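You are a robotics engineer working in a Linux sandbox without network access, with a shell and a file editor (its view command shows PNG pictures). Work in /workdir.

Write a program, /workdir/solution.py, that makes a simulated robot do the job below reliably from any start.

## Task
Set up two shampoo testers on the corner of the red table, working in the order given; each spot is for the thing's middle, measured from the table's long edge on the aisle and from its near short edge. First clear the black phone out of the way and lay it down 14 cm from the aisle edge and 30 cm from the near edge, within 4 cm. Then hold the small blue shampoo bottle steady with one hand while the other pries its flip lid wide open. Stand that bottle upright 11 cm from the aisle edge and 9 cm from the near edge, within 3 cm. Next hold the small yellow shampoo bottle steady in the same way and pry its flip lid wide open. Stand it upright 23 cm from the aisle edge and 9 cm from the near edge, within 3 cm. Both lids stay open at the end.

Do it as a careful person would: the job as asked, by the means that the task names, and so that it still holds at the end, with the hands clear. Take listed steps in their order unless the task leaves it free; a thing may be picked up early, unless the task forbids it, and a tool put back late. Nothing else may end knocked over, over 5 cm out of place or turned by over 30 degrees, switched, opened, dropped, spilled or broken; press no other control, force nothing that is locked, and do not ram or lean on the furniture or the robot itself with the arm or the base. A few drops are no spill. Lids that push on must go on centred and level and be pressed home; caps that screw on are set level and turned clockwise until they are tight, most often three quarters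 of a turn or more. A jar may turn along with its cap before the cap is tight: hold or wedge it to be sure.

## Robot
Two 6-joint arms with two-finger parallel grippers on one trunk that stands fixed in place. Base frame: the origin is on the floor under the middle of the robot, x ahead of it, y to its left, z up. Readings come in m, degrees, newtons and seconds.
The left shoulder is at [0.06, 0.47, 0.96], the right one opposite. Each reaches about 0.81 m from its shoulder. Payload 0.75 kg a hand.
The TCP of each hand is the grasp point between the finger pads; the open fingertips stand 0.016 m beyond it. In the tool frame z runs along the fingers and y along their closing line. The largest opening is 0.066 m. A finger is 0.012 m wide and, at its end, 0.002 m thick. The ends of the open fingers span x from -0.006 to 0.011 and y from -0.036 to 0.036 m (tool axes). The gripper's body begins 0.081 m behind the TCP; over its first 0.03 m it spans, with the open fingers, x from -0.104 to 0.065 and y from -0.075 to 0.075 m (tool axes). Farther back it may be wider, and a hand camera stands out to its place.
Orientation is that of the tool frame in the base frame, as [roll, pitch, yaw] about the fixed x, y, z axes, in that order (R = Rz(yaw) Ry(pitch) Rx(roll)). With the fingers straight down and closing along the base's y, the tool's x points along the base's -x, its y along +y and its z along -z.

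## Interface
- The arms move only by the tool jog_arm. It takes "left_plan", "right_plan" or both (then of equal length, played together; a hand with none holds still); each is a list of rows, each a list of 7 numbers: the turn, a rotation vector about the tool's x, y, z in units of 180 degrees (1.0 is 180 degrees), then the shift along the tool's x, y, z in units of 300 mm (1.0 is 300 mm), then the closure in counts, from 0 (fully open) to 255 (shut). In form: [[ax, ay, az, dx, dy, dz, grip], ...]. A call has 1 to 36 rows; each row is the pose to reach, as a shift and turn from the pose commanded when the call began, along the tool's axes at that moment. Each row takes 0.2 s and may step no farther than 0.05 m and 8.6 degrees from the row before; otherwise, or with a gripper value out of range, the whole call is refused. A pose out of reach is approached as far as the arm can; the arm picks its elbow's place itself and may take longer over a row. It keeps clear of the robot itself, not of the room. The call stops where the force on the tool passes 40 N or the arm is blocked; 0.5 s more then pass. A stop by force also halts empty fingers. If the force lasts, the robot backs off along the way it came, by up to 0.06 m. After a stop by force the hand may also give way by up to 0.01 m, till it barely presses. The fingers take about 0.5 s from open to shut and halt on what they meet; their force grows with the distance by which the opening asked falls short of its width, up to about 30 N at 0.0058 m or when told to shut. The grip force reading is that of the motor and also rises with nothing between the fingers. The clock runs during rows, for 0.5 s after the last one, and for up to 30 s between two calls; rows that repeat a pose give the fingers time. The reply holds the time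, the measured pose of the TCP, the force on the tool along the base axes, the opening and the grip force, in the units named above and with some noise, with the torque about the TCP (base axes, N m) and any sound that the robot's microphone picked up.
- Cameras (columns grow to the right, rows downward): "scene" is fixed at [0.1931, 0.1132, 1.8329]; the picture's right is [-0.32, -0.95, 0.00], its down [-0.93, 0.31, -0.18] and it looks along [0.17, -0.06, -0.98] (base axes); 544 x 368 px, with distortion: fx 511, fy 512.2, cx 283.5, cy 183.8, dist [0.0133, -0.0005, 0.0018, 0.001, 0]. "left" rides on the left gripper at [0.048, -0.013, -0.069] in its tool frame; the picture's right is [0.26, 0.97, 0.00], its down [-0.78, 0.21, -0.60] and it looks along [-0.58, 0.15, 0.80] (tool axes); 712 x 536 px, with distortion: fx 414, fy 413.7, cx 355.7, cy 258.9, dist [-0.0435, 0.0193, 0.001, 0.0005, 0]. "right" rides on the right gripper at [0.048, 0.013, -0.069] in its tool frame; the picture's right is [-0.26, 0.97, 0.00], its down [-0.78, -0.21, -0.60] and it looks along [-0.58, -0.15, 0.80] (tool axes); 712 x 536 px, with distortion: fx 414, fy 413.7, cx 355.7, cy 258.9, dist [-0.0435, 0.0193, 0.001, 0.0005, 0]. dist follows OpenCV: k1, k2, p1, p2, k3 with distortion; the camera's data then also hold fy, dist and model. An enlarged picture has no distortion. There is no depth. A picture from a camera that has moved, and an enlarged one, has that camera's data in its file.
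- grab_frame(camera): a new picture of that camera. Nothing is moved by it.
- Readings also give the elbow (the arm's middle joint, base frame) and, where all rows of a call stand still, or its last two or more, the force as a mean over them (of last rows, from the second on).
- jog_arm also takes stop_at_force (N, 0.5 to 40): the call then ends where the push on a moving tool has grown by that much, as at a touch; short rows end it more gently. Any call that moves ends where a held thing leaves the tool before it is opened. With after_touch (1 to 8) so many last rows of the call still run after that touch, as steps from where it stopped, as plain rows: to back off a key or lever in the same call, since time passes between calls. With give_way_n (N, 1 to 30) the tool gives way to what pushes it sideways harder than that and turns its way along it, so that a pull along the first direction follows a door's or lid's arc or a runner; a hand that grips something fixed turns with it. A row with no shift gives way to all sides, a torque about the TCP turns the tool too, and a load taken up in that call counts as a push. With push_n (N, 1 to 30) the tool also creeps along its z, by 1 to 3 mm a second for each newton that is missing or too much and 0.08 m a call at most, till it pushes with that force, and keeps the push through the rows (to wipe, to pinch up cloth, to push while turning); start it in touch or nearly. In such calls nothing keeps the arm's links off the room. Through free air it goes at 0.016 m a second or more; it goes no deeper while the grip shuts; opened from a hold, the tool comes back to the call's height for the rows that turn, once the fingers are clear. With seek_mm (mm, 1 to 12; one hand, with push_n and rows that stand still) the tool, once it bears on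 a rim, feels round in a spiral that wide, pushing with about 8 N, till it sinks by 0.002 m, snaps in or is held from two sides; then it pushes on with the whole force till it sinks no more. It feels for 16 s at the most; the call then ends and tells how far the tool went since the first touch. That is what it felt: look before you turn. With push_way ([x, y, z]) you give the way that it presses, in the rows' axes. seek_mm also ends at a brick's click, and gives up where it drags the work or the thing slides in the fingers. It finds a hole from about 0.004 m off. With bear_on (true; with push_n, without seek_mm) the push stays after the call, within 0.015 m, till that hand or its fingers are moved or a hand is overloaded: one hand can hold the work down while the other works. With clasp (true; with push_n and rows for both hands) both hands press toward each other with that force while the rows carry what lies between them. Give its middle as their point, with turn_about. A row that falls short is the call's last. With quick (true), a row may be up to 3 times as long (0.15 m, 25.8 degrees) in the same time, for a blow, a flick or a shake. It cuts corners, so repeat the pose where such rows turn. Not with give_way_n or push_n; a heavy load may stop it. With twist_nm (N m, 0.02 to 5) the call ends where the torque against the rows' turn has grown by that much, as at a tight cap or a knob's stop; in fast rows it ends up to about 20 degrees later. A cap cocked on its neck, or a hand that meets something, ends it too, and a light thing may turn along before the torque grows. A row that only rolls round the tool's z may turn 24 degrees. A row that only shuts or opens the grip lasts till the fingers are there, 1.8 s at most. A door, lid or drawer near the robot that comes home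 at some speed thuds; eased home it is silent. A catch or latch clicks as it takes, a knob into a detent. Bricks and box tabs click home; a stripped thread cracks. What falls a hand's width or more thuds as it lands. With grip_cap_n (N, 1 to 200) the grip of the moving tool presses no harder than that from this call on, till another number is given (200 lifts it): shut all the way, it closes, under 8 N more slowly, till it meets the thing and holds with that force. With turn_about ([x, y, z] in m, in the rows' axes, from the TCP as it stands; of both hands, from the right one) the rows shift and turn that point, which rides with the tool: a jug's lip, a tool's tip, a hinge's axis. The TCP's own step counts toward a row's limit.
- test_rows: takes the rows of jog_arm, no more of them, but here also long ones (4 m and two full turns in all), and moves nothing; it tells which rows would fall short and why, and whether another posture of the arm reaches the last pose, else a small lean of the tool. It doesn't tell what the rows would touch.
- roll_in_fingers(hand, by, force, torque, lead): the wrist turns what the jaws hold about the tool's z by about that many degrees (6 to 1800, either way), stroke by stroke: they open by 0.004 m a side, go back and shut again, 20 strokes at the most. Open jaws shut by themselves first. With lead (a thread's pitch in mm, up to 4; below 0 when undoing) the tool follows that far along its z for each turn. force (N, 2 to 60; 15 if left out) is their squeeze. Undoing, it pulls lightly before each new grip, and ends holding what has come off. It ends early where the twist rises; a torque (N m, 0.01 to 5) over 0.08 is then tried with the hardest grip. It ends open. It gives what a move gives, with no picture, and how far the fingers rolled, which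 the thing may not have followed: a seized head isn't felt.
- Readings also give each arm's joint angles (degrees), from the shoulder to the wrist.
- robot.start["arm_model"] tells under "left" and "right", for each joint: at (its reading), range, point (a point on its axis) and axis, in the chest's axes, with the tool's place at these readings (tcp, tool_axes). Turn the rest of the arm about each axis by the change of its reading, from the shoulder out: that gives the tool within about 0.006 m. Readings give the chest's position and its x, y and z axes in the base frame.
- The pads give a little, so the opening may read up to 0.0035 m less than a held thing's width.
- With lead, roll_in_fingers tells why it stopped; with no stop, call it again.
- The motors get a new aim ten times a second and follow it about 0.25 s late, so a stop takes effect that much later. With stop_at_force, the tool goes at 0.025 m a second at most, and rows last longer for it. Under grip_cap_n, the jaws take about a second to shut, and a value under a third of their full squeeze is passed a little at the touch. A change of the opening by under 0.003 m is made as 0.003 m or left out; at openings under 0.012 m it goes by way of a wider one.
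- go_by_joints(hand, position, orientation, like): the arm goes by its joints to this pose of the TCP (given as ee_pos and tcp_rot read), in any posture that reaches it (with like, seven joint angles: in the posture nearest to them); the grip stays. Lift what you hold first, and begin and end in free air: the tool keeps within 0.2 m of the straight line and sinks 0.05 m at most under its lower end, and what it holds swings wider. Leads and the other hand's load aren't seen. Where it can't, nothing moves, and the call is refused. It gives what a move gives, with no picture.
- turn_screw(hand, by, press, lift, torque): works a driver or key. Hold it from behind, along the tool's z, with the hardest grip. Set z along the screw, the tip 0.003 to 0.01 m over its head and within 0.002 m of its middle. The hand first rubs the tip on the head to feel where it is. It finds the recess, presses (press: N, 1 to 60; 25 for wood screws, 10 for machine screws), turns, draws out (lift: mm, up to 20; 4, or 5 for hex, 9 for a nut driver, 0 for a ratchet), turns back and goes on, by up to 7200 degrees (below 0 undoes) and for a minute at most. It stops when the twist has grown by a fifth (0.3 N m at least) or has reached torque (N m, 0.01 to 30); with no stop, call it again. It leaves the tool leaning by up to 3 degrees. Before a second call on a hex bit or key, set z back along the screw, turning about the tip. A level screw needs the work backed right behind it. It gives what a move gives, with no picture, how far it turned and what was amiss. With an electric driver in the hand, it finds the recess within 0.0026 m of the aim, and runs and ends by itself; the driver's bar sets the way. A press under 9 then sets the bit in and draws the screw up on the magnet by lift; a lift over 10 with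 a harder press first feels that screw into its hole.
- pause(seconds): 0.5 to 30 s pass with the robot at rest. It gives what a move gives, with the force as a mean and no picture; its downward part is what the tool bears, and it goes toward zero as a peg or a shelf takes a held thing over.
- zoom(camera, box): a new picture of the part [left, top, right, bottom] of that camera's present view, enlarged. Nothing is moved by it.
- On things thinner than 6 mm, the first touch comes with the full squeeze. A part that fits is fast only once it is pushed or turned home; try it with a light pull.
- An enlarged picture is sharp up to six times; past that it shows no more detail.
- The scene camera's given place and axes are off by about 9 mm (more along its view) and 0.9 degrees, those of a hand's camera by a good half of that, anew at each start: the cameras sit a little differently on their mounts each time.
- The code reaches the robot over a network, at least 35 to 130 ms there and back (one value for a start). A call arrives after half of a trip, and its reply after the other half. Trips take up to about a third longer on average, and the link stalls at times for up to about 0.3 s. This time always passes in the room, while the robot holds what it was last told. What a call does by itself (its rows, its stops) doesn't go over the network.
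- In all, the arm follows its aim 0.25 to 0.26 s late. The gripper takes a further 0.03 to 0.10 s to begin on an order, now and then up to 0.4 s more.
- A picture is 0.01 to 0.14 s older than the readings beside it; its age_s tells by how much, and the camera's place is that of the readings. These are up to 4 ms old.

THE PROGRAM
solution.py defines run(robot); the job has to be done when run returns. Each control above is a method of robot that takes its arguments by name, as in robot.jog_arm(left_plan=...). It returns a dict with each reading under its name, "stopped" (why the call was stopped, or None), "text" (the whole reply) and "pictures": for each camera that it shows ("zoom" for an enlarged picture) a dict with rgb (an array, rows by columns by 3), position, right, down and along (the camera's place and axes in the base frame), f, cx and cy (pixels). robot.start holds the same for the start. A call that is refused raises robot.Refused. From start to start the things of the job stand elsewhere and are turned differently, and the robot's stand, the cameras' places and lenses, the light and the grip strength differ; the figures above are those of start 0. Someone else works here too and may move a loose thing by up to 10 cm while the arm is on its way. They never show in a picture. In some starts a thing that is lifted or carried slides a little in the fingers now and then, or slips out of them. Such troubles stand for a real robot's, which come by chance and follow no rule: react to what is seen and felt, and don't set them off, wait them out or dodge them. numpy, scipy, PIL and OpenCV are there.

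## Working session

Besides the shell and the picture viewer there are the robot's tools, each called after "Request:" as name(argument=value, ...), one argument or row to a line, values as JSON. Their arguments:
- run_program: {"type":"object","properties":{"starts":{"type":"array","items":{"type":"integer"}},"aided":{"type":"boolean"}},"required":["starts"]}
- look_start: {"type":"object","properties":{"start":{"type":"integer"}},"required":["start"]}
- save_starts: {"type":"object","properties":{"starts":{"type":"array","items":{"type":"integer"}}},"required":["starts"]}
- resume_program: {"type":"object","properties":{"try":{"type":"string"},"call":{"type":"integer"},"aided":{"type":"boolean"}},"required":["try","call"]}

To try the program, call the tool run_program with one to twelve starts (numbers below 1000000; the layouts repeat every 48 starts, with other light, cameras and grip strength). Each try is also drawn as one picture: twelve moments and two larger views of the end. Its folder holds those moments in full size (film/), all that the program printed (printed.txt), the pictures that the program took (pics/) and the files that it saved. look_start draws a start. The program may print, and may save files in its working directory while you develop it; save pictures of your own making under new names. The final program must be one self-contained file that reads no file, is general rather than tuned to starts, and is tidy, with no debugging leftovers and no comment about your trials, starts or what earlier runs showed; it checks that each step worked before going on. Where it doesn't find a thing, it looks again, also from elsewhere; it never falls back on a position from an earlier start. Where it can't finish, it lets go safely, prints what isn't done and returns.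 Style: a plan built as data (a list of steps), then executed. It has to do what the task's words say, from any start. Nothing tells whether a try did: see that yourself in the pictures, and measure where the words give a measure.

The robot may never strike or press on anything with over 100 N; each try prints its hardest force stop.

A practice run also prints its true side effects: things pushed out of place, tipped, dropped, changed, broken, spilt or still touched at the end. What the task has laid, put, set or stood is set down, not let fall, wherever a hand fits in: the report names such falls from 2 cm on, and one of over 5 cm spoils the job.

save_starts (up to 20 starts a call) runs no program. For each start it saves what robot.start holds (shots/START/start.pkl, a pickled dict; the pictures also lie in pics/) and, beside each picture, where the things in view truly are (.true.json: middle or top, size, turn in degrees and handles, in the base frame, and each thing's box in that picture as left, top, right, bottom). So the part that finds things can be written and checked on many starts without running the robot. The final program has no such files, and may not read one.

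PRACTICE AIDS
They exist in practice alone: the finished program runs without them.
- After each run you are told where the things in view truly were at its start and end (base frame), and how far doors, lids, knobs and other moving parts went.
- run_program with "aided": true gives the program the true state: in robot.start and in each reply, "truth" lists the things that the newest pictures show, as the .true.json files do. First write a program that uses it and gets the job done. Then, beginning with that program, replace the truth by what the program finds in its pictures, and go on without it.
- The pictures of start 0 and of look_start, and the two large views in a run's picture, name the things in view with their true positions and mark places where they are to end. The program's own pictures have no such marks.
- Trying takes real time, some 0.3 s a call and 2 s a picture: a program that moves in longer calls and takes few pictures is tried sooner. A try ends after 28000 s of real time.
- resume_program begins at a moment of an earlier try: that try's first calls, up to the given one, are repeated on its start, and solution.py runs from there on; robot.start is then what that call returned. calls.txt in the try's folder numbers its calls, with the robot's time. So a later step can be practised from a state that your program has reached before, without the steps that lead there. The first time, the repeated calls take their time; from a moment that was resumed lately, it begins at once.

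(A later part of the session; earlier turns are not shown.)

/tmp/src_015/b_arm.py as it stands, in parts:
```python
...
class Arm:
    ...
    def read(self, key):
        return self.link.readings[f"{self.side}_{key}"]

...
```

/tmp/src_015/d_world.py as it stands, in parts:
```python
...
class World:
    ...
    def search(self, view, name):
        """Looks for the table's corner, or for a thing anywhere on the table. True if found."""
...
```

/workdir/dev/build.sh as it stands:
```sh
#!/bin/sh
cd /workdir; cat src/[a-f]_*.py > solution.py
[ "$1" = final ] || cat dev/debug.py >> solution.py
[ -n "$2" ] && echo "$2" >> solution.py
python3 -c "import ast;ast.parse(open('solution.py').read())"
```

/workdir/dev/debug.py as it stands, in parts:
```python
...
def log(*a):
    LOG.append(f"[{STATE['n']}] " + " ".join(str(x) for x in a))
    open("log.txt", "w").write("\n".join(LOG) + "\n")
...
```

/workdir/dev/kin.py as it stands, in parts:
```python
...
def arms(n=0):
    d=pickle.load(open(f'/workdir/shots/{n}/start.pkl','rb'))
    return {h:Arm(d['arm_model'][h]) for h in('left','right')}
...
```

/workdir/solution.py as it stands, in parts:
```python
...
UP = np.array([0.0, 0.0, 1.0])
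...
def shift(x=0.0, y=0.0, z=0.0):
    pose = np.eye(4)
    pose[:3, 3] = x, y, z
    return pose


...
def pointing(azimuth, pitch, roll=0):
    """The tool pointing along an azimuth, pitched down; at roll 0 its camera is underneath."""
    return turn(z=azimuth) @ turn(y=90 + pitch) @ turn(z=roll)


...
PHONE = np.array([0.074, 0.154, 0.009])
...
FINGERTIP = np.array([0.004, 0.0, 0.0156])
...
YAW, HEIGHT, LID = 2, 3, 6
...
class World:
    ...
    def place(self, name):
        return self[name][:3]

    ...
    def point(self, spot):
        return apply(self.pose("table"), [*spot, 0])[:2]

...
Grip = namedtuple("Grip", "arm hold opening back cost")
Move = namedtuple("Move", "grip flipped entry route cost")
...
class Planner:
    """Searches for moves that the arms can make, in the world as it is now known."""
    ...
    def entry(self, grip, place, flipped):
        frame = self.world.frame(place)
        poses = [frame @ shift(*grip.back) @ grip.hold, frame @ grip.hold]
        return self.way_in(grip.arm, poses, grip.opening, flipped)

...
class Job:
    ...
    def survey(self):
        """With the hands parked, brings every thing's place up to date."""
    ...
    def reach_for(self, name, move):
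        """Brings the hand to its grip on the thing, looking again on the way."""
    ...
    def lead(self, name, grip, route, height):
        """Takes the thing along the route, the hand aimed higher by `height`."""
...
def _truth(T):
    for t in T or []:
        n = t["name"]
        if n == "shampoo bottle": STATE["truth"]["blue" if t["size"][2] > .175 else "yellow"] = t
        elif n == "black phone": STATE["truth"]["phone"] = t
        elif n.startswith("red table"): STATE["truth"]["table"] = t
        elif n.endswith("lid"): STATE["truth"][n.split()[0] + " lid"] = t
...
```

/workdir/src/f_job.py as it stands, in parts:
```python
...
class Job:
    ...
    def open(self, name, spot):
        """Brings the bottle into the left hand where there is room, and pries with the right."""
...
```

```bash
cd /workdir && python3 dev/scan.py 016 | cut -c1-600; sed -n '/slide phone/,$p' runs/016_start6/log.txt | head -60 | cut -c1-250; tail -22 runs/016_start6/log.txt | cut -c1-250
```

```text
4 
6 40: jog_arm ['stops so far: 1, the hardest at 40 N', 'stopped in row 14 (right hand): the force on the tool passed its limit at 40 N (the readings are fr | 40:!slide the right arm stopped: stopped in row 14 ( | 45:p[114,19,2] | 63: jog_arm ['stops so far: 2, the hardest at 40 N', 'stopped in row 12 (right hand): the force on the tool passed its limit at 40 N (the readings are fr | 63:!slide the right arm stopped: stopped in row 12 ( | 68:p[94,11,1] | 86: jog_arm ['stops so far: 3, the hardest at 40 N', 'stopped in row 13 (right hand): the force on the tool passed its limit at 40 N (the readi
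7 149:w0.0322
8 125:w0.0325 | 127:w0.0325 | 140:w0.0325 | 143:w0.0325 | 145:w0.0325
10 105:y[-5,-0,-2,t2]
11 11:y[1,-1,179]
12 
13 
14 44:p[-19,-29,-47] | 67:p[-2,-23,-24] | 168:w0.0306
16 
17 
19 
[26] slide phone t 28.9
[26] reach_for phone right az20 p41 o46 (16,13,146)>(30,14,146) c1.6 t 28.9
[28]   look scene t0.83 p0.85 b0.70 y0.72  p(161,125,145)e[0,-1,0] b(49,229,-90)e[-1,-0,-0] y(234,289,-138)e[-0,-0,1] tab 0.50 0.50
[29]     jog right 9 [0.4365, -0.0041, 0.8105] [1.5, 1.7, -1.9] 0.0659
[30]     jog right 4 [0.4377, -0.0036, 0.8141] [6.7, 9.1, -3.0] 0.0659
[31]   look scene t0.82 p0.86 b0.69 y0.73  p(161,125,145)e[-0,-1,0] b(49,229,-90)e[-1,-0,-0] y(234,289,-138)e[-0,-0,0] tab 0.50 0.50
[32]   look scene t0.85 p0.84 b- y-  p(161,125,146)e[0,-1,1] b(49,229,-90)e[-1,-0,-0] y(234,289,-138)e[-0,-0,1] tab 0.50 0.50
[33]   look right t0.86 p0.87 b- y0.56  p(161,125,146)e[0,-1,1] b(49,229,-90)e[-1,-0,-0] y(234,289,-138)e[-0,-0,0] tab 0.50 0.50
[34]     jog right 4 [0.437, -0.0042, 0.8131] [0.3, 1.7, -2.6] 0.0461
[35]     jog right 7 [0.4355, -0.0056, 0.7769] [-3.1, -5.3, -1.8] 0.0461
[36]     jog right 4 [0.4367, -0.0037, 0.7818] [0.7, -0.7, 0.2] 0.0461
[37]     jog right 4 [0.4358, -0.0037, 0.7792] [1.7, 3.4, -2.6] 0.0461
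[38]   look scene t0.84 p0.84 b0.72 y0.73  p(161,125,146)e[0,-1,1] b(49,229,-90)e[-1,-0,-0] y(234,289,-138)e[-0,-0,0] tab 0.50 0.50
[39]     jog right 6 [0.4403, 0.0002, 0.7758] [0.2, -1.5, 2.8] 0.0461
[40]   REPLY jog_arm ['stops so far: 1, the hardest at 40 N', 'stopped in row 14 (right hand): the force on the tool passed its limit at 40 N (the readings are from after the stop); the commanded pose is now the measured one']
[40]     jog right 17 [0.5512, 0.016, 0.7671] [16.5, 19.4, -5.8] 0.0459
[40] TROUBLE in slide the right arm stopped: stopped in row 14 (right hand): the force on the tool passed its limit at 40 N (the readings are from after the stop); the commanded pose is now the measured one
[40] survey  t 53.0
[41]     jog right 6 [0.5475, 0.0128, 0.8049] [-7.3, -11.2, 0.7] 0.0461
[42]     jog right 9 [0.5444, 0.0123, 1.0043] [-7.4, -9.3, -4.2] 0.0461
[44]     jog right 4 [0.3025, -0.4392, 1.0584] [0.2, 2.3, 0.1] 0.0659
[45]   look scene t0.84 p0.01 b0.70 y0.73  p(276,145,147)e[114,19,2] b(49,229,-90)e[-1,-0,-0] y(234,289,-138)e[-0,-0,0] tab 0.50 0.50
[45] find phone t 62.1
[47]   look scene t0.85 b- y- p0.84  p(163,126,146)e[1,-0,1] b(49,229,-90)e[-1,-0,-0] y(234,289,-138)e[-0,-0,0] tab 0.50 0.50
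[48]   look scene t0.79 b0.64 y- p-  p(163,126,146)e[1,-0,1] b(49,229,-90)e[-1,-0,-0] y(234,289,-138)e[-0,-0,0] tab 0.50 0.50
[49]   look scene t- b- y0.81 p0.86  p(163,126,145)e[1,-0,1] b(49,229,-90)e[-1,-0,-0] y(234,289,-138)e[0,-0,0] tab 0.50 0.50
[49] slide phone t 62.1
[49] reach_for phone right az20 p41 o46 (16,13,145)>(30,14,145) c1.6 t 62.1
[51]   look scene t0.83 b0.71 y0.74 p0.86  p(163,125,145)e[1,-1,0] b(49,229,-90)e[-1,-0,-0] y(234,289,-138)e[-0,-0,0] tab 0.50 0.50
[52]     jog right 9 [0.4377, -0.0025, 0.8163] [4.0, 8.7, -2.0] 0.0659
[53]     jog right 4 [0.4372, -0.005, 0.8137] [-1.2, -2.2, -1.1] 0.0659
[54]   look scene t0.81 b0.71 y0.74 p0.86  p(162,125,145)e[0,-1,0] b(49,229,-90)e[-1,-0,-0] y(234,289,-138)e[-0,-0,0] tab 0.50 0.50
[55]   look scene t0.86 b- y- p0.84  p(163,126,146)e[1,-0,1] b(49,229,-90)e[-1,-0,-0] y(234,289,-138)e[-0,-0,0] tab 0.50 0.50
[56]   look right t0.87 b- y0.55 p0.87  p(163,126,146)e[1,-0,1] b(49,229,-90)e[-1,-0,-0] y(234,289,-138)e[-0,-0,0] tab 0.50 0.50
[57]     jog right 4 [0.4384, -0.0042, 0.8151] [-1.1, -3.1, -0.4] 0.0461
[58]     jog right 7 [0.4376, -0.0049, 0.7787] [-2.9, -1.9, -1.7] 0.0461
[59]     jog right 4 [0.439, -0.003, 0.781] [1.7, 1.3, -1.2] 0.0461
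[60]     jog right 4 [0.4385, -0.0038, 0.78] [-1.7, -4.4, -0.2] 0.0461
[61]   look scene t0.81 b0.73 y0.73 p0.85  p(163,126,146)e[1,-0,1] b(49,229,-90)e[-1,-0,-0] y(234,289,-138)e[-0,-0,0] tab 0.50 0.50
[62]     jog right 6 [0.4414, -0.001, 0.7756] [-1.3, -4.3, 4.2] 0.0461
[63]   REPLY jog_arm ['stops so far: 2, the hardest at 40 N', 'stopped in row 12 (right hand): the force on the tool passed its limit at 40 N (the readings are from after the stop); the commanded pose is now the measured one']
[63]     jog right 17 [0.5318, 0.0093, 0.7673] [8.8, 11.4, -4.2] 0.0459
[63] TROUBLE in slide the right arm stopped: stopped in row 12 (right hand): the force on the tool passed its limit at 40 N (the readings are from after the stop); the commanded pose is now the measured one
[63] survey  t 87.9
[64]     jog right 6 [0.5308, 0.01, 0.8062] [7.5, 11.6, -3.4] 0.0461
[65]     jog right 9 [0.5301, 0.0103, 1.0056] [-13.3, -18.9, -6.1] 0.0461
[67]     jog right 4 [0.3029, -0.4392, 1.059] [-0.3, 1.9, 0.7] 0.0659
[68]   look scene t0.84 b0.72 y0.74 p0.00  p(257,138,146)e[94,11,1] b(49,229,-90)e[-1,-0,-0] y(234,289,-138)e[-0,-0,0] tab 0.50 0.50
[68] find phone t 96.5
[70]   look scene t0.85 b- y- p0.84  p(164,126,146)e[1,-1,1] b(49,229,-90)e[-1,-0,-0] y(234,289,-138)e[-0,-0,0] tab 0.50 0.50
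[71]   look scene t0.78 b0.65 y- p-  p(164,126,146)e[1,-1,1] b(49,229,-90)e[-1,-0,-0] y(234,289,-138)e[-0,-0,0] tab 0.50 0.50
[72]   look scene t- b- y0.82 p0.86  p(164,126,146)e[1,-1,1] b(49,229,-90)e[-1,-0,-0] y(234,289,-138)e[0,-0,0] tab 0.50 0.50
[72] slide phone t 96.5
[72] reach_for phone right az20 p41 o46 (16,13,146)>(30,14,146) c1.6 t 96.5
[74]   look scene t0.83 b0.71 y0.74 p0.85  p(163,126,145)e[0,-1,0] b(49,229,-90)e[-1,-0,-0] y(234,289,-138)e[-0,-0,0] tab 0.50 0.50
[75]     jog right 9 [0.4395, -0.0004, 0.8143] [3.2, 5.0, -3.1] 0.0659
[76]     jog right 4 [0.4406, -0.0008, 0.8165] [5.8, 10.7, -3.6] 0.0659
[77]     jog right 4 [0.4393, -0.0028, 0.8145] [3.0, 7.1, -2.5] 0.0659
[78]   look scene t0.82 b0.72 y0.73 p0.86  p(163,126,145)e[0,-1,0] b(49,229,-90)e[-1,-0,-0] y(234,289,-138)e[-0,-0,0] tab 0.50 0.50
[79]   look scene t0.86 b- y- p0.84  p(164,126,146)e[1,-1,1] b(49,229,-90)e[-1,-0,-0] y(234,289,-138)e[-0,-0,0] tab 0.50 0.50
[138]   look scene t0.76 b0.65 y- p-  p(166,127,145)e[0,-1,0] b(49,229,-90)e[-1,-0,-0] y(234,289,-138)e[-0,-0,0] tab 0.50 0.50
[139]   look scene t- b- y0.82 p0.85  p(166,127,145)e[0,-1,0] b(49,229,-90)e[-1,-0,-0] y(234,289,-138)e[0,-0,0] tab 0.50 0.50
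[139] slide phone t 195.9
[139] reach_for phone right az20 p41 o46 (17,13,145)>(30,14,145) c1.6 t 195.9
[141]   look scene t0.83 b0.70 y0.73 p0.85  p(166,127,145)e[0,-1,0] b(49,229,-90)e[-1,-0,-0] y(234,289,-138)e[-0,-0,0] tab 0.50 0.50
[142]     jog right 9 [0.4419, -0.0023, 0.8161] [1.1, 1.8, -1.2] 0.0659
[143]     jog right 4 [0.4403, -0.0026, 0.812] [0.6, 4.3, -3.8] 0.0659
[144]   look scene t0.82 b0.72 y0.73 p0.86  p(166,127,145)e[-0,-1,0] b(49,229,-90)e[-1,-0,-0] y(234,289,-138)e[-0,-0,0] tab 0.50 0.50
[145]   look scene t0.86 b- y- p0.84  p(166,127,145)e[0,-1,0] b(49,229,-90)e[-1,-0,-0] y(234,289,-138)e[-0,-0,0] tab 0.50 0.50
[146]   look right t0.87 b- y0.54 p0.86  p(166,127,145)e[0,-1,0] b(49,229,-90)e[-1,-0,-0] y(234,289,-138)e[0,-0,0] tab 0.50 0.50
[147]     jog right 4 [0.441, -0.002, 0.813] [4.1, 7.1, -4.0] 0.0461
[148]     jog right 7 [0.4402, -0.0035, 0.7793] [2.8, 2.9, -1.6] 0.0461
[149]     jog right 4 [0.4401, -0.0034, 0.779] [1.5, 3.5, -3.1] 0.0461
[150]     jog right 4 [0.4419, -0.0014, 0.7812] [2.0, 0.9, -0.8] 0.0461
[151]   look scene t0.82 b0.73 y0.73 p0.85  p(166,127,145)e[0,-1,0] b(49,229,-90)e[-1,-0,-0] y(234,289,-138)e[0,-0,0] tab 0.50 0.50
[152]     jog right 6 [0.4454, 0.004, 0.7762] [5.6, 7.7, 1.0] 0.0461
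[153]   REPLY jog_arm ['stops so far: 6, the hardest at 40 N', 'stopped in row 15 (right hand): the force on the tool passed its limit at 40 N (the readings are from after the stop); the commanded pose is now the measured one']
[153]     jog right 17 [0.5584, 0.0169, 0.7672] [13.9, 17.0, -3.9] 0.0459
[153] TROUBLE in slide the right arm stopped: stopped in row 15 (right hand): the force on the tool passed its limit at 40 N (the readings are from after the stop); the commanded pose is now the measured one
[154]     jog right 6 [0.5551, 0.0151, 0.8035] [-9.9, -13.8, 0.7] 0.0461
[155]     jog right 9 [0.5539, 0.0153, 1.0061] [13.0, 16.8, 6.6] 0.0461
[157]     jog right 4 [0.3017, -0.4382, 1.059] [2.4, 0.9, 2.3] 0.0659
```

View /workdir/runs/016_start6/film.png

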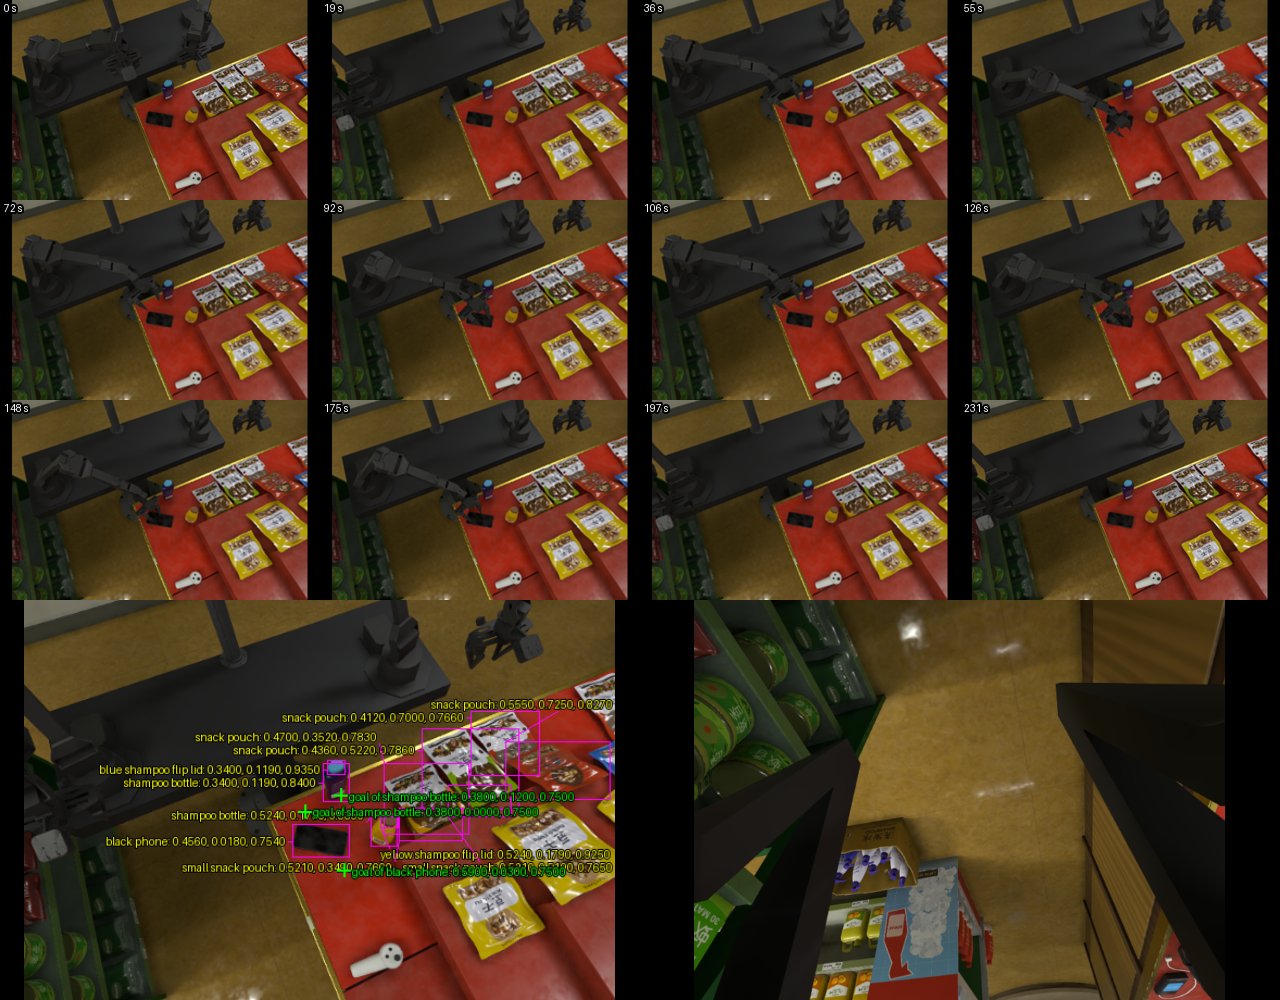

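```bash
cd /workdir && cat > dev/t_press.py <<'EOF'
import re,glob,sys
for f in sorted(glob.glob('/workdir/runs/0*_start*/log.txt')):
    if f.split('/')[3][:3]<sys.argv[1]: continue
    L=open(f).read().split('\n')
    for i,l in enumerate(L):
        if 'reach_for phone' in l:
            j=next((k for k in range(i,len(L)) if 'survey' in L[k]),None)
            if j is None: continue
            jogs=[x for x in L[i:j] if '    jog' in x]; look=next((x for x in L[j:] if ' look ' in x),'')
            m=re.search(r'p\([^)]*\)e\[([^\]]*)\]',look)
            def P(x): 
                a=re.findall(r'\[([^\]]*)\]',x); return [eval('['+q+']') for q in a[1:3]]
            if len(jogs)<3: print(f.split('/')[3],l.split('phone ')[1][:60],'-',m and m[1]); continue
            q=[P(x) for x in jogs[-3:]]
            print(f.split('/')[3],l.split('phone ')[1].split(' t ')[0][:72].ljust(72),'dz %.1f'%((q[1][0][2]-q[0][0][2])*1000),'z',q[1][0][2],q[2][0][2],'Fz',q[0][1][2],q[1][1][2],q[2][1][2],'err',m and m[1])
EOF
python3 dev/t_press.py 013
```

```text
013_start0 right az20 p46 o46 (14,14,52)>(30,14,52) c1.0                            dz -5.0 z 0.7764 0.7766 Fz -1.7 7.0 5.1 err -1,1,1
014_start1 right az0 p46 o46 (12,13,151)>(30,14,176) c1.4                           dz 7.0 z 0.8188 0.818 Fz -3.2 -1.2 -0.2 err -61,15,5
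014_start1 right az-0 p46 o46 (18,11,146)>(30,14,171) c1.2                          dz -4.6 z 0.7789 0.7772 Fz -0.4 4.5 2.7 err -2,2,1
014_start15 right az20 p65 o46 (14,11,-4)>(18,8,-4)>(30,14,-4) c1.0                  dz -6.3 z 0.7761 0.775 Fz -2.0 10.8 5.3 err -0,-0,1
014_start18 right az40 p46 o46 (21,17,65)>(30,14,65) c0.8                            dz -4.2 z 0.7757 0.7753 Fz -5.0 0.6 1.4 err -1,2,1
014_start24 right az-0 p46 o46 (10,14,122)>(30,14,147) c1.4                          dz -4.8 z 0.7803 0.7715 Fz -1.7 6.3 3.6 err -2,1,-0
014_start25 right az20 p65 o46 (12,15,150)>(30,14,150) c0.9                          dz -5.0 z 0.778 0.7783 Fz -2.0 8.2 3.2 err -1,1,-1
014_start26 right az20 p65 o46 (22,11,36)>(30,14,36) c0.6                            dz -3.7 z 0.7786 0.779 Fz -2.0 7.6 5.2 err -1,1,0
014_start3 right az40 p55 o46 (21,10,76)>(30,14,76) c0.8                            dz -1.9 z 0.7817 0.782 Fz -1.4 1.9 1.0 err -2,1,0
014_start32 right az20 p65 o46 (13,9,77)>(30,14,77) c0.9                             dz -4.0 z 0.7786 0.7793 Fz -2.8 9.6 2.6 err -0,1,0
014_start37 right az40 p55 o46 (21,14,116)>(30,14,116) c0.7                          dz -3.4 z 0.7787 0.7794 Fz -1.8 3.5 2.4 err -1,0,0
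014_start41 right az40 p65 o46 (19,10,131)>(30,14,131) c0.7                          dz -2.1 z 0.7753 0.7751 Fz -3.0 7.1 3.3 err -1,-1,-0
014_start5 right az40 p55 o46 (11,18,85)>(30,14,85) c1.0                            dz -2.4 z 0.7798 0.7791 Fz -2.4 5.3 3.4 err -56,5,-1
014_start5 right az60 p46 o46 (35,15,87)>(30,14,87) c0.7                            dz -4.1 z 0.7747 0.7749 Fz -1.8 3.1 0.4 err -2,1,-0
014_start9 right az60 p65 o46 (22,15,81)>(30,14,81) c0.8                            dz -4.0 z 0.7759 0.7755 Fz -1.7 5.2 2.7 err 0,0,-0
015_start1 right az40 p56 o46 (12,13,151)>(30,14,151) c1.0                          dz -3.6 z 0.7762 0.7761 Fz -2.9 9.5 3.5 err -1,1,0
015_start14 left az-60 p56 o46 (23,23,87)>(30,14,112) c1.7                           dz -3.5 z 0.7734 0.7756 Fz -2.2 7.8 2.6 err -1,1,1
015_start2 right az20 p65 o46 (20,6,94)>(30,14,94) c0.8                             dz -4.7 z 0.7777 0.7783 Fz -2.1 6.1 3.6 err -2,0,0
015_start23 right az20 p65 o46 (9,12,-2)>(30,14,-2) c1.0                             dz -4.1 z 0.7768 0.7763 Fz -1.5 8.8 4.4 err -2,1,0
015_start32 right az20 p65 o46 (13,9,77)>(30,14,77) c0.9                             dz -3.1 z 0.7783 0.7795 Fz -1.4 11.2 4.3 err -0,1,1
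015_start41 right az20 p65 o46 (19,10,132)>(30,14,132) c0.7                          dz -3.2 z 0.776 0.7755 Fz -1.7 9.4 4.9 err -1,-1,-1
015_start46 right az40 p56 o46 (13,14,60)>(30,14,60) c1.0                            dz -3.1 z 0.7769 0.7761 Fz -0.8 1.4 3.4 err -1,1,1
015_start5 right az40 p56 o46 (11,18,85)>(30,14,85) c1.0                            dz -3.3 z 0.7798 0.779 Fz -2.1 6.5 1.8 err -2,1,-0
016_start10 right az20 p65 o46 (15,13,48)>(30,14,48) c0.8                            dz -3.8 z 0.7779 0.7788 Fz -1.3 10.2 4.7 err -1,0,0
016_start11 right az40 p56 o46 (20,15,108)>(30,14,108) c0.8                          dz -5.2 z 0.7735 0.7733 Fz -2.0 3.7 3.0 err -2,-2,-0
016_start12 right az20 p78 o46 (20,12,49)>(30,14,49) c0.5                            dz -3.6 z 0.7784 0.7786 Fz -1.4 9.7 6.3 err -0,-1,-0
016_start13 right az20 p65 o46 (13,11,42)>(30,14,42) c0.9                            dz -1.7 z 0.777 0.7741 Fz -1.3 9.2 3.7 err 1,0,1
016_start14 left az40 p56 o46 (23,23,86)>(29,14,36) c5.1                             dz -2.8 z 0.7813 0.7782 Fz -3.4 6.7 5.1 err -19,-29,-47
016_start14 left az-40 p65 o46 (31,17,83)>(30,14,58) c2.7                            dz -2.9 z 0.7753 0.7737 Fz -2.3 3.6 2.7 err -2,-23,-24
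016_start16 right az20 p65 o46 (19,11,55)>(30,14,55) c0.7                            dz -3.2 z 0.779 0.7787 Fz -0.8 8.1 5.1 err -1,0,-0
016_start17 right az20 p48 o46 (14,11,34)>(30,14,34) c1.0                            dz -4.6 z 0.7758 0.7769 Fz -1.9 5.5 4.1 err 0,-2,-0
016_start19 right az20 p65 o46 (13,15,130)>(30,14,130) c0.9                          dz -4.4 z 0.7773 0.7778 Fz -2.0 8.3 3.1 err -1,1,-0
016_start4 right az20 p65 o46 (17,11,98)>(30,14,98) c0.8                            dz -3.2 z 0.7765 0.7772 Fz -2.2 5.8 3.9 err -1,-0,0
016_start6 right az20 p41 o46 (16,13,146)>(30,14,146) c1.6                          dz -3.4 z 0.7758 0.7671 Fz -2.6 2.8 -5.8 err 114,19,2
016_start6 right az20 p41 o46 (16,13,145)>(30,14,145) c1.6                          dz -4.4 z 0.7756 0.7673 Fz -0.2 4.2 -4.2 err 94,11,1
016_start6 right az20 p41 o46 (16,13,146)>(30,14,146) c1.6                          dz -4.0 z 0.7757 0.7674 Fz -3.1 3.5 -3.8 err 101,17,1
016_start6 right az20 p41 o46 (16,13,146)>(30,14,146) c1.6                          dz -4.3 z 0.7756 0.7672 Fz -3.4 -1.4 -4.9 err 102,14,1
016_start6 right az20 p41 o46 (16,13,145)>(30,14,145) c1.6                          dz -5.1 z 0.7759 0.767 Fz -3.1 1.6 -6.3 err 112,17,2
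016_start7 right az20 p48 o46 (15,11,18)>(30,14,18) c0.9                            dz -5.2 z 0.7761 0.7796 Fz -3.2 4.5 4.5 err 0,-0,-0
016_start8 right az20 p65 o46 (13,14,153)>(30,14,153) c0.9                          dz -4.5 z 0.7743 0.7751 Fz -0.1 7.6 4.2 err 1,2,0
```

```bash
cd /workdir && cat > dev/x_press.py <<'EOF'
def run(robot):
    global PRESS
    _truth(robot.start.get("truth")); job=Job(robot); job.survey(); W=job.world; A=job.arms['right']; tips=shift(-0.0088,0,-FINGERTIP[2])
    home=(*W.point((.17,.13)),W['phone'][YAW])
    trials=[(p,0,0,.010,20) for p in (43,43,45,45,47,47,50,50)]+[(p,o,30,d,20) for p in (56,72) for o in (0,.03) for d in (.010,.017) for k in (0,1)]
    for n,(pitch,along,sw,PRESS,az) in enumerate(trials):
        s=tuple(W.place('phone')); t=(*W.point((.19 if n%2==0 else .14,.13)),s[2]+sw*(1 if n%2==0 else -1))
        g=Grip(A,shift(0,along,PHONE[2])@pointing(az-s[2],pitch)@tips,.046,.04*UP,0); P=Planner(W,'phone')
        c,e=P.entry(g,s,False)
        if not e: print(n,'no entry'); continue
        try:
            job.reach_for('phone',Move(g,False,e,[s,t],0)); job.lead('phone',g,[s,t],-PRESS); F=A.read('contact_force')
        except Trouble as x: print(x); F=None
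        job.survey(); r=W.place('phone')
        print(pitch,along,PRESS,'asked',((np.array(t)-s)*[1000,1000,1]).round(),'got',((r-s)*[1000,1000,1]).round(),F)
EOF
dev/build.sh dev "VERBOSE=True" && cat dev/x_press.py >> solution.py
```

```text
(no output)
```

Request:
run_program(
  starts=[6,17],
  aided=true,
)

```text
start 6: the program ran to its end; ended at 614 s after 489 calls; force stops 0; side effects: none; picture: runs/017_start6/film.png
truly, at the start (base frame, m): black phone middle [0.451, 0.016, 0.754], turned -35.0 degrees; red table front corner top [0.58, 0.06, 0.75], turned -90.0 degrees; shampoo bottle middle [0.34, 0.119, 0.84], turned -90.0 degrees; blue shampoo flip lid middle [0.34, 0.119, 0.935], turned to -0.0 degrees (shut 0.0, open 150.0); shampoo bottle middle [0.524, 0.179, 0.835], turned -138.0 degrees; yellow shampoo flip lid middle [0.524, 0.179, 0.925], turned to -0.0 degrees (shut 0.0, open 150.0); snack pouch middle [0.47, 0.352, 0.783], turned -90.0 degrees; black phone volume key middle [0.438, 0.064, 0.754], slid to -0.0 (shut 0.0, open 0.001); small snack pouch middle [0.521, 0.349, 0.76], turned -90.0 degrees; black phone side key middle [0.497, 0.016, 0.754], slid to -0.0 (shut 0.0, open 0.001); snack pouch middle [0.436, 0.522, 0.786], turned -89.0 degrees; small snack pouch middle [0.521, 0.519, 0.765], turned -90.0 degrees
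truly, at the end (base frame, m): black phone middle [0.432, 0.032, 0.754], turned -39.0 degrees; red table front corner top [0.58, 0.06, 0.75], turned -90.0 degrees; shampoo bottle middle [0.34, 0.119, 0.84], turned -90.0 degrees; blue shampoo flip lid middle [0.34, 0.119, 0.935], turned to -0.0 degrees (shut 0.0, open 150.0); shampoo bottle middle [0.524, 0.179, 0.835], turned -138.0 degrees; yellow shampoo flip lid middle [0.524, 0.179, 0.925], turned to -0.0 degrees (shut 0.0, open 150.0); snack pouch middle [0.436, 0.522, 0.786], turned -89.0 degrees; snack pouch middle [0.412, 0.7, 0.766], turned -88.0 degrees; small snack pouch middle [0.521, 0.519, 0.765], turned -90.0 degrees; snack pouch middle [0.47, 0.352, 0.783], turned -90.0 degrees; snack pouch middle [0.555, 0.725, 0.827], turned -90.0 degrees; small snack pouch middle [0.521, 0.349, 0.76], turned -90.0 degrees
truly, parts that move: blue shampoo flip lid turns from 0 (shut) to 150 (open) degrees: -0 at the start, -0 to -0 on the way, -0 at the end; yellow shampoo flip lid turns from 0 (shut) to 150 (open) degrees: -0 at the start, -0 to -0 on the way, -0 at the end; black phone volume key slides from 0 (shut) to 1 (open) mm: -0 at the start, -0 to -0 on the way, -0 at the end; black phone side key slides from 0 (shut) to 1 (open) mm: -0 at the start, -0 to -0 on the way, -0 at the end; controller small key slides from 0 (shut) to 2 (open) mm: -0 at the start, -0 to -0 on the way, -0 at the end; controller key slides from 0 (shut) to 2 (open) mm: -0 at the start, -0 to -0 on the way, -0 at the end; controller thumb stick turns from -20 (shut) to 20 (open) degrees: 0 at the start, 0 to 0 on the way, 0 at the end
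43 0 0.01 asked [29.  5.  0.] got [ 0.  0. -0.] [1.1, 4.6, 2.7]
43 0 0.01 asked [-22.   5.   0.] got [-0.  0. -0.] [1.7, 2.1, 3.0]
45 0 0.01 asked [29.  5.  0.] got [ 2.  1. -0.] [5.7, 10.6, 0.7]
45 0 0.01 asked [-23.   4.   0.] got [1. 1. 0.] [0.7, 2.5, 3.6]
47 0 0.01 asked [26.  3.  0.] got [22.  8.  1.] [0.2, 4.0, 3.9]
47 0 0.01 asked [-47.  -5.   0.] got [-39.  -6.  -5.] [-4.4, -10.1, 5.2]
50 0 0.01 asked [42.  0.  0.] got [38.  7.  3.] [-4.2, 0.2, 5.0]
50 0 0.01 asked [-46.  -7.   0.] got [-38.  -7.  -5.] [7.3, 13.6, 2.7]
56 0 0.01 asked [42. -0. 30.] got [43.  7. 12.] [-4.7, -3.8, 2.4]
56 0 0.01 asked [-52.  -7. -30.] got [-52.  -4.  -8.] [9.5, 14.1, 2.8]
56 0 0.017 asked [50. -3. 30.] got [52.  9. 14.] [-14.2, -12.6, 7.6]
56 0 0.017 asked [-52. -13. -30.] got [-48. -10.  -7.] [9.0, 11.5, 5.9]
56 0.03 0.01 asked [46. -3. 30.] got [  48.    1. -343.] [-10.7, -7.7, 4.1]
56 0.03 0.01 asked [-52.  -4. -30.] got [-50.   2. 341.] [8.0, 8.0, 2.3]
56 0.03 0.017 asked [48. -6. 30.] got [50.  7. 21.] [-8.5, -3.8, 5.3]
56 0.03 0.017 asked [-52. -13. -30.] got [-51.  -6. -17.] [1.8, -5.2, 6.2]
72 0 0.01 asked [49. -7. 30.] got [  51.    1. -350.] [6.4, 9.7, 4.5]
17 no entry
18 no entry
19 no entry
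72 0.03 0.01 asked [-2. -9. 30.] got [7. 1. 3.] [18.3, 19.4, 4.5]
72 0.03 0.01 asked [-59.  -9. -30.] got [-59.  -5. 338.] [10.0, 14.8, 3.8]
72 0.03 0.017 asked [50. -5. 30.] got [60.  8. 13.] [10.7, 18.7, 9.4]
72 0.03 0.017 asked [-60. -13. -30.] got [-58.  -2. -16.] [12.5, 14.7, 6.6]

start 17: the program ran to its end; ended at 656 s after 537 calls; force stops 0; side effects: none; picture: runs/017_start17/film.png
truly, at the start (base frame, m): black phone middle [0.432, -0.048, 0.754], turned 34.0 degrees; red table front corner top [0.58, 0.01, 0.75], turned -90.0 degrees; shampoo bottle middle [0.394, 0.127, 0.84], turned -90.0 degrees; blue shampoo flip lid middle [0.394, 0.127, 0.935], turned to -0.0 degrees (shut 0.0, open 150.0); shampoo bottle middle [0.507, 0.125, 0.835], turned 76.0 degrees; yellow shampoo flip lid middle [0.507, 0.125, 0.925], turned to -0.0 degrees (shut 0.0, open 150.0); snack pouch middle [0.47, 0.302, 0.783], turned -90.0 degrees; black phone volume key middle [0.382, -0.043, 0.754], slid to -0.0 (shut 0.0, open 0.001); black phone side key middle [0.449, -0.005, 0.754], slid to -0.0 (shut 0.0, open 0.001); small snack pouch middle [0.521, 0.299, 0.76], turned -90.0 degrees; snack pouch middle [0.436, 0.472, 0.786], turned -89.0 degrees; small snack pouch middle [0.521, 0.469, 0.765], turned -90.0 degrees
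truly, at the end (base frame, m): black phone middle [0.444, -0.02, 0.754], turned 49.0 degrees; red table front corner top [0.58, 0.01, 0.75], turned -90.0 degrees; shampoo bottle middle [0.394, 0.127, 0.84], turned -90.0 degrees; blue shampoo flip lid middle [0.394, 0.127, 0.935], turned to -0.0 degrees (shut 0.0, open 150.0); shampoo bottle middle [0.507, 0.125, 0.835], turned 76.0 degrees; yellow shampoo flip lid middle [0.507, 0.125, 0.925], turned to -0.0 degrees (shut 0.0, open 150.0); snack pouch middle [0.436, 0.472, 0.786], turned -89.0 degrees; snack pouch middle [0.412, 0.65, 0.766], turned -88.0 degrees; snack pouch middle [0.555, 0.675, 0.827], turned -90.0 degrees; small snack pouch middle [0.521, 0.469, 0.765], turned -90.0 degrees; snack pouch middle [0.47, 0.302, 0.783], turned -90.0 degrees
truly, parts that move: blue shampoo flip lid turns from 0 (shut) to 150 (open) degrees: -0 at the start, -0 to -0 on the way, -0 at the end; yellow shampoo flip lid turns from 0 (shut) to 150 (open) degrees: -0 at the start, -0 to -0 on the way, -0 at the end; black phone volume key slides from 0 (shut) to 1 (open) mm: -0 at the start, -0 to -0 on the way, -0 at the end; black phone side key slides from 0 (shut) to 1 (open) mm: -0 at the start, -0 to -0 on the way, -0 at the end; controller small key slides from 0 (shut) to 2 (open) mm: -0 at the start, -0 to -0 on the way, -0 at the end; controller key slides from 0 (shut) to 2 (open) mm: -0 at the start, -0 to -0 on the way, -0 at the end; controller thumb stick turns from -20 (shut) to 20 (open) degrees: 0 at the start, 0 to 0 on the way, 0 at the end
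43 0 0.01 asked [47. 19.  0.] got [ 1.  1. -2.] [-1.0, 0.1, 2.0]
43 0 0.01 asked [-4. 18.  0.] got [-0.  0.  0.] [-2.4, -6.4, 7.0]
45 0 0.01 asked [46. 18.  0.] got [ 0. -0. -0.] [-1.5, -3.2, 2.1]
45 0 0.01 asked [-4. 18.  0.] got [0. 0. 0.] [-2.2, -4.7, 5.3]
47 0 0.01 asked [46. 18.  0.] got [45. 23.  1.] [-3.9, -4.9, 4.8]
47 0 0.01 asked [-49.  -5.   0.] got [-40.  -3.  -6.] [1.6, -0.5, 3.3]
50 0 0.01 asked [41. -2.  0.] got [40.  6.  3.] [-2.1, 1.4, 3.1]
50 0 0.01 asked [-48.  -8.   0.] got [-40.  -5.  -6.] [1.3, -3.6, 4.8]
56 0 0.01 asked [42. -3. 30.] got [36.  6. 13.] [6.2, 12.5, 3.5]
56 0 0.01 asked [-45.  -9. -30.] got [-45.  -6. -12.] [6.9, 8.1, 3.3]
56 0 0.017 asked [50. -3. 30.] got [48.  8. 16.] [4.3, 8.7, 8.2]
56 0 0.017 asked [-48. -11. -30.] got [-45.  -7.  -9.] [6.9, 3.7, 6.4]
56 0.03 0.01 asked [46. -4. 30.] got [32. -5.  6.] [-2.8, -0.5, 4.3]
56 0.03 0.01 asked [-36.   1. -30.] got [-18.   4.  -1.] [1.6, -3.8, 4.3]
56 0.03 0.017 asked [32. -3. 30.] got [24. -1.  6.] [-1.0, 3.6, 9.2]
56 0.03 0.017 asked [-43.  -2. -30.] got [-25.   4.  -2.] [0.3, -9.4, 7.5]
72 0 0.01 asked [32. -6. 30.] got [33.  5.  9.] [-6.7, -2.3, 3.8]
72 0 0.01 asked [-51. -11. -30.] got [-52.  -9. -12.] [-1.8, -6.4, 4.0]
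72 0 0.017 asked [51. -2. 30.] got [53. 12. 16.] [4.3, 9.8, 8.5]
72 0 0.017 asked [-52. -14. -30.] got [-49.  -8. -10.] [6.5, 6.0, 8.6]
72 0.03 0.01 asked [48. -6. 30.] got [35.  1.  8.] [-5.0, -2.0, 3.9]
72 0.03 0.01 asked [-37.  -7. -30.] got [-23.   2.  -2.] [15.6, 19.4, 3.8]
72 0.03 0.017 asked [36. -9. 30.] got [34. -3.  3.] [2.4, 2.5, 7.1]
72 0.03 0.017 asked [-48.  -7. -30.] got [-32.   2.  -3.] [-3.9, -13.3, 6.2]
```

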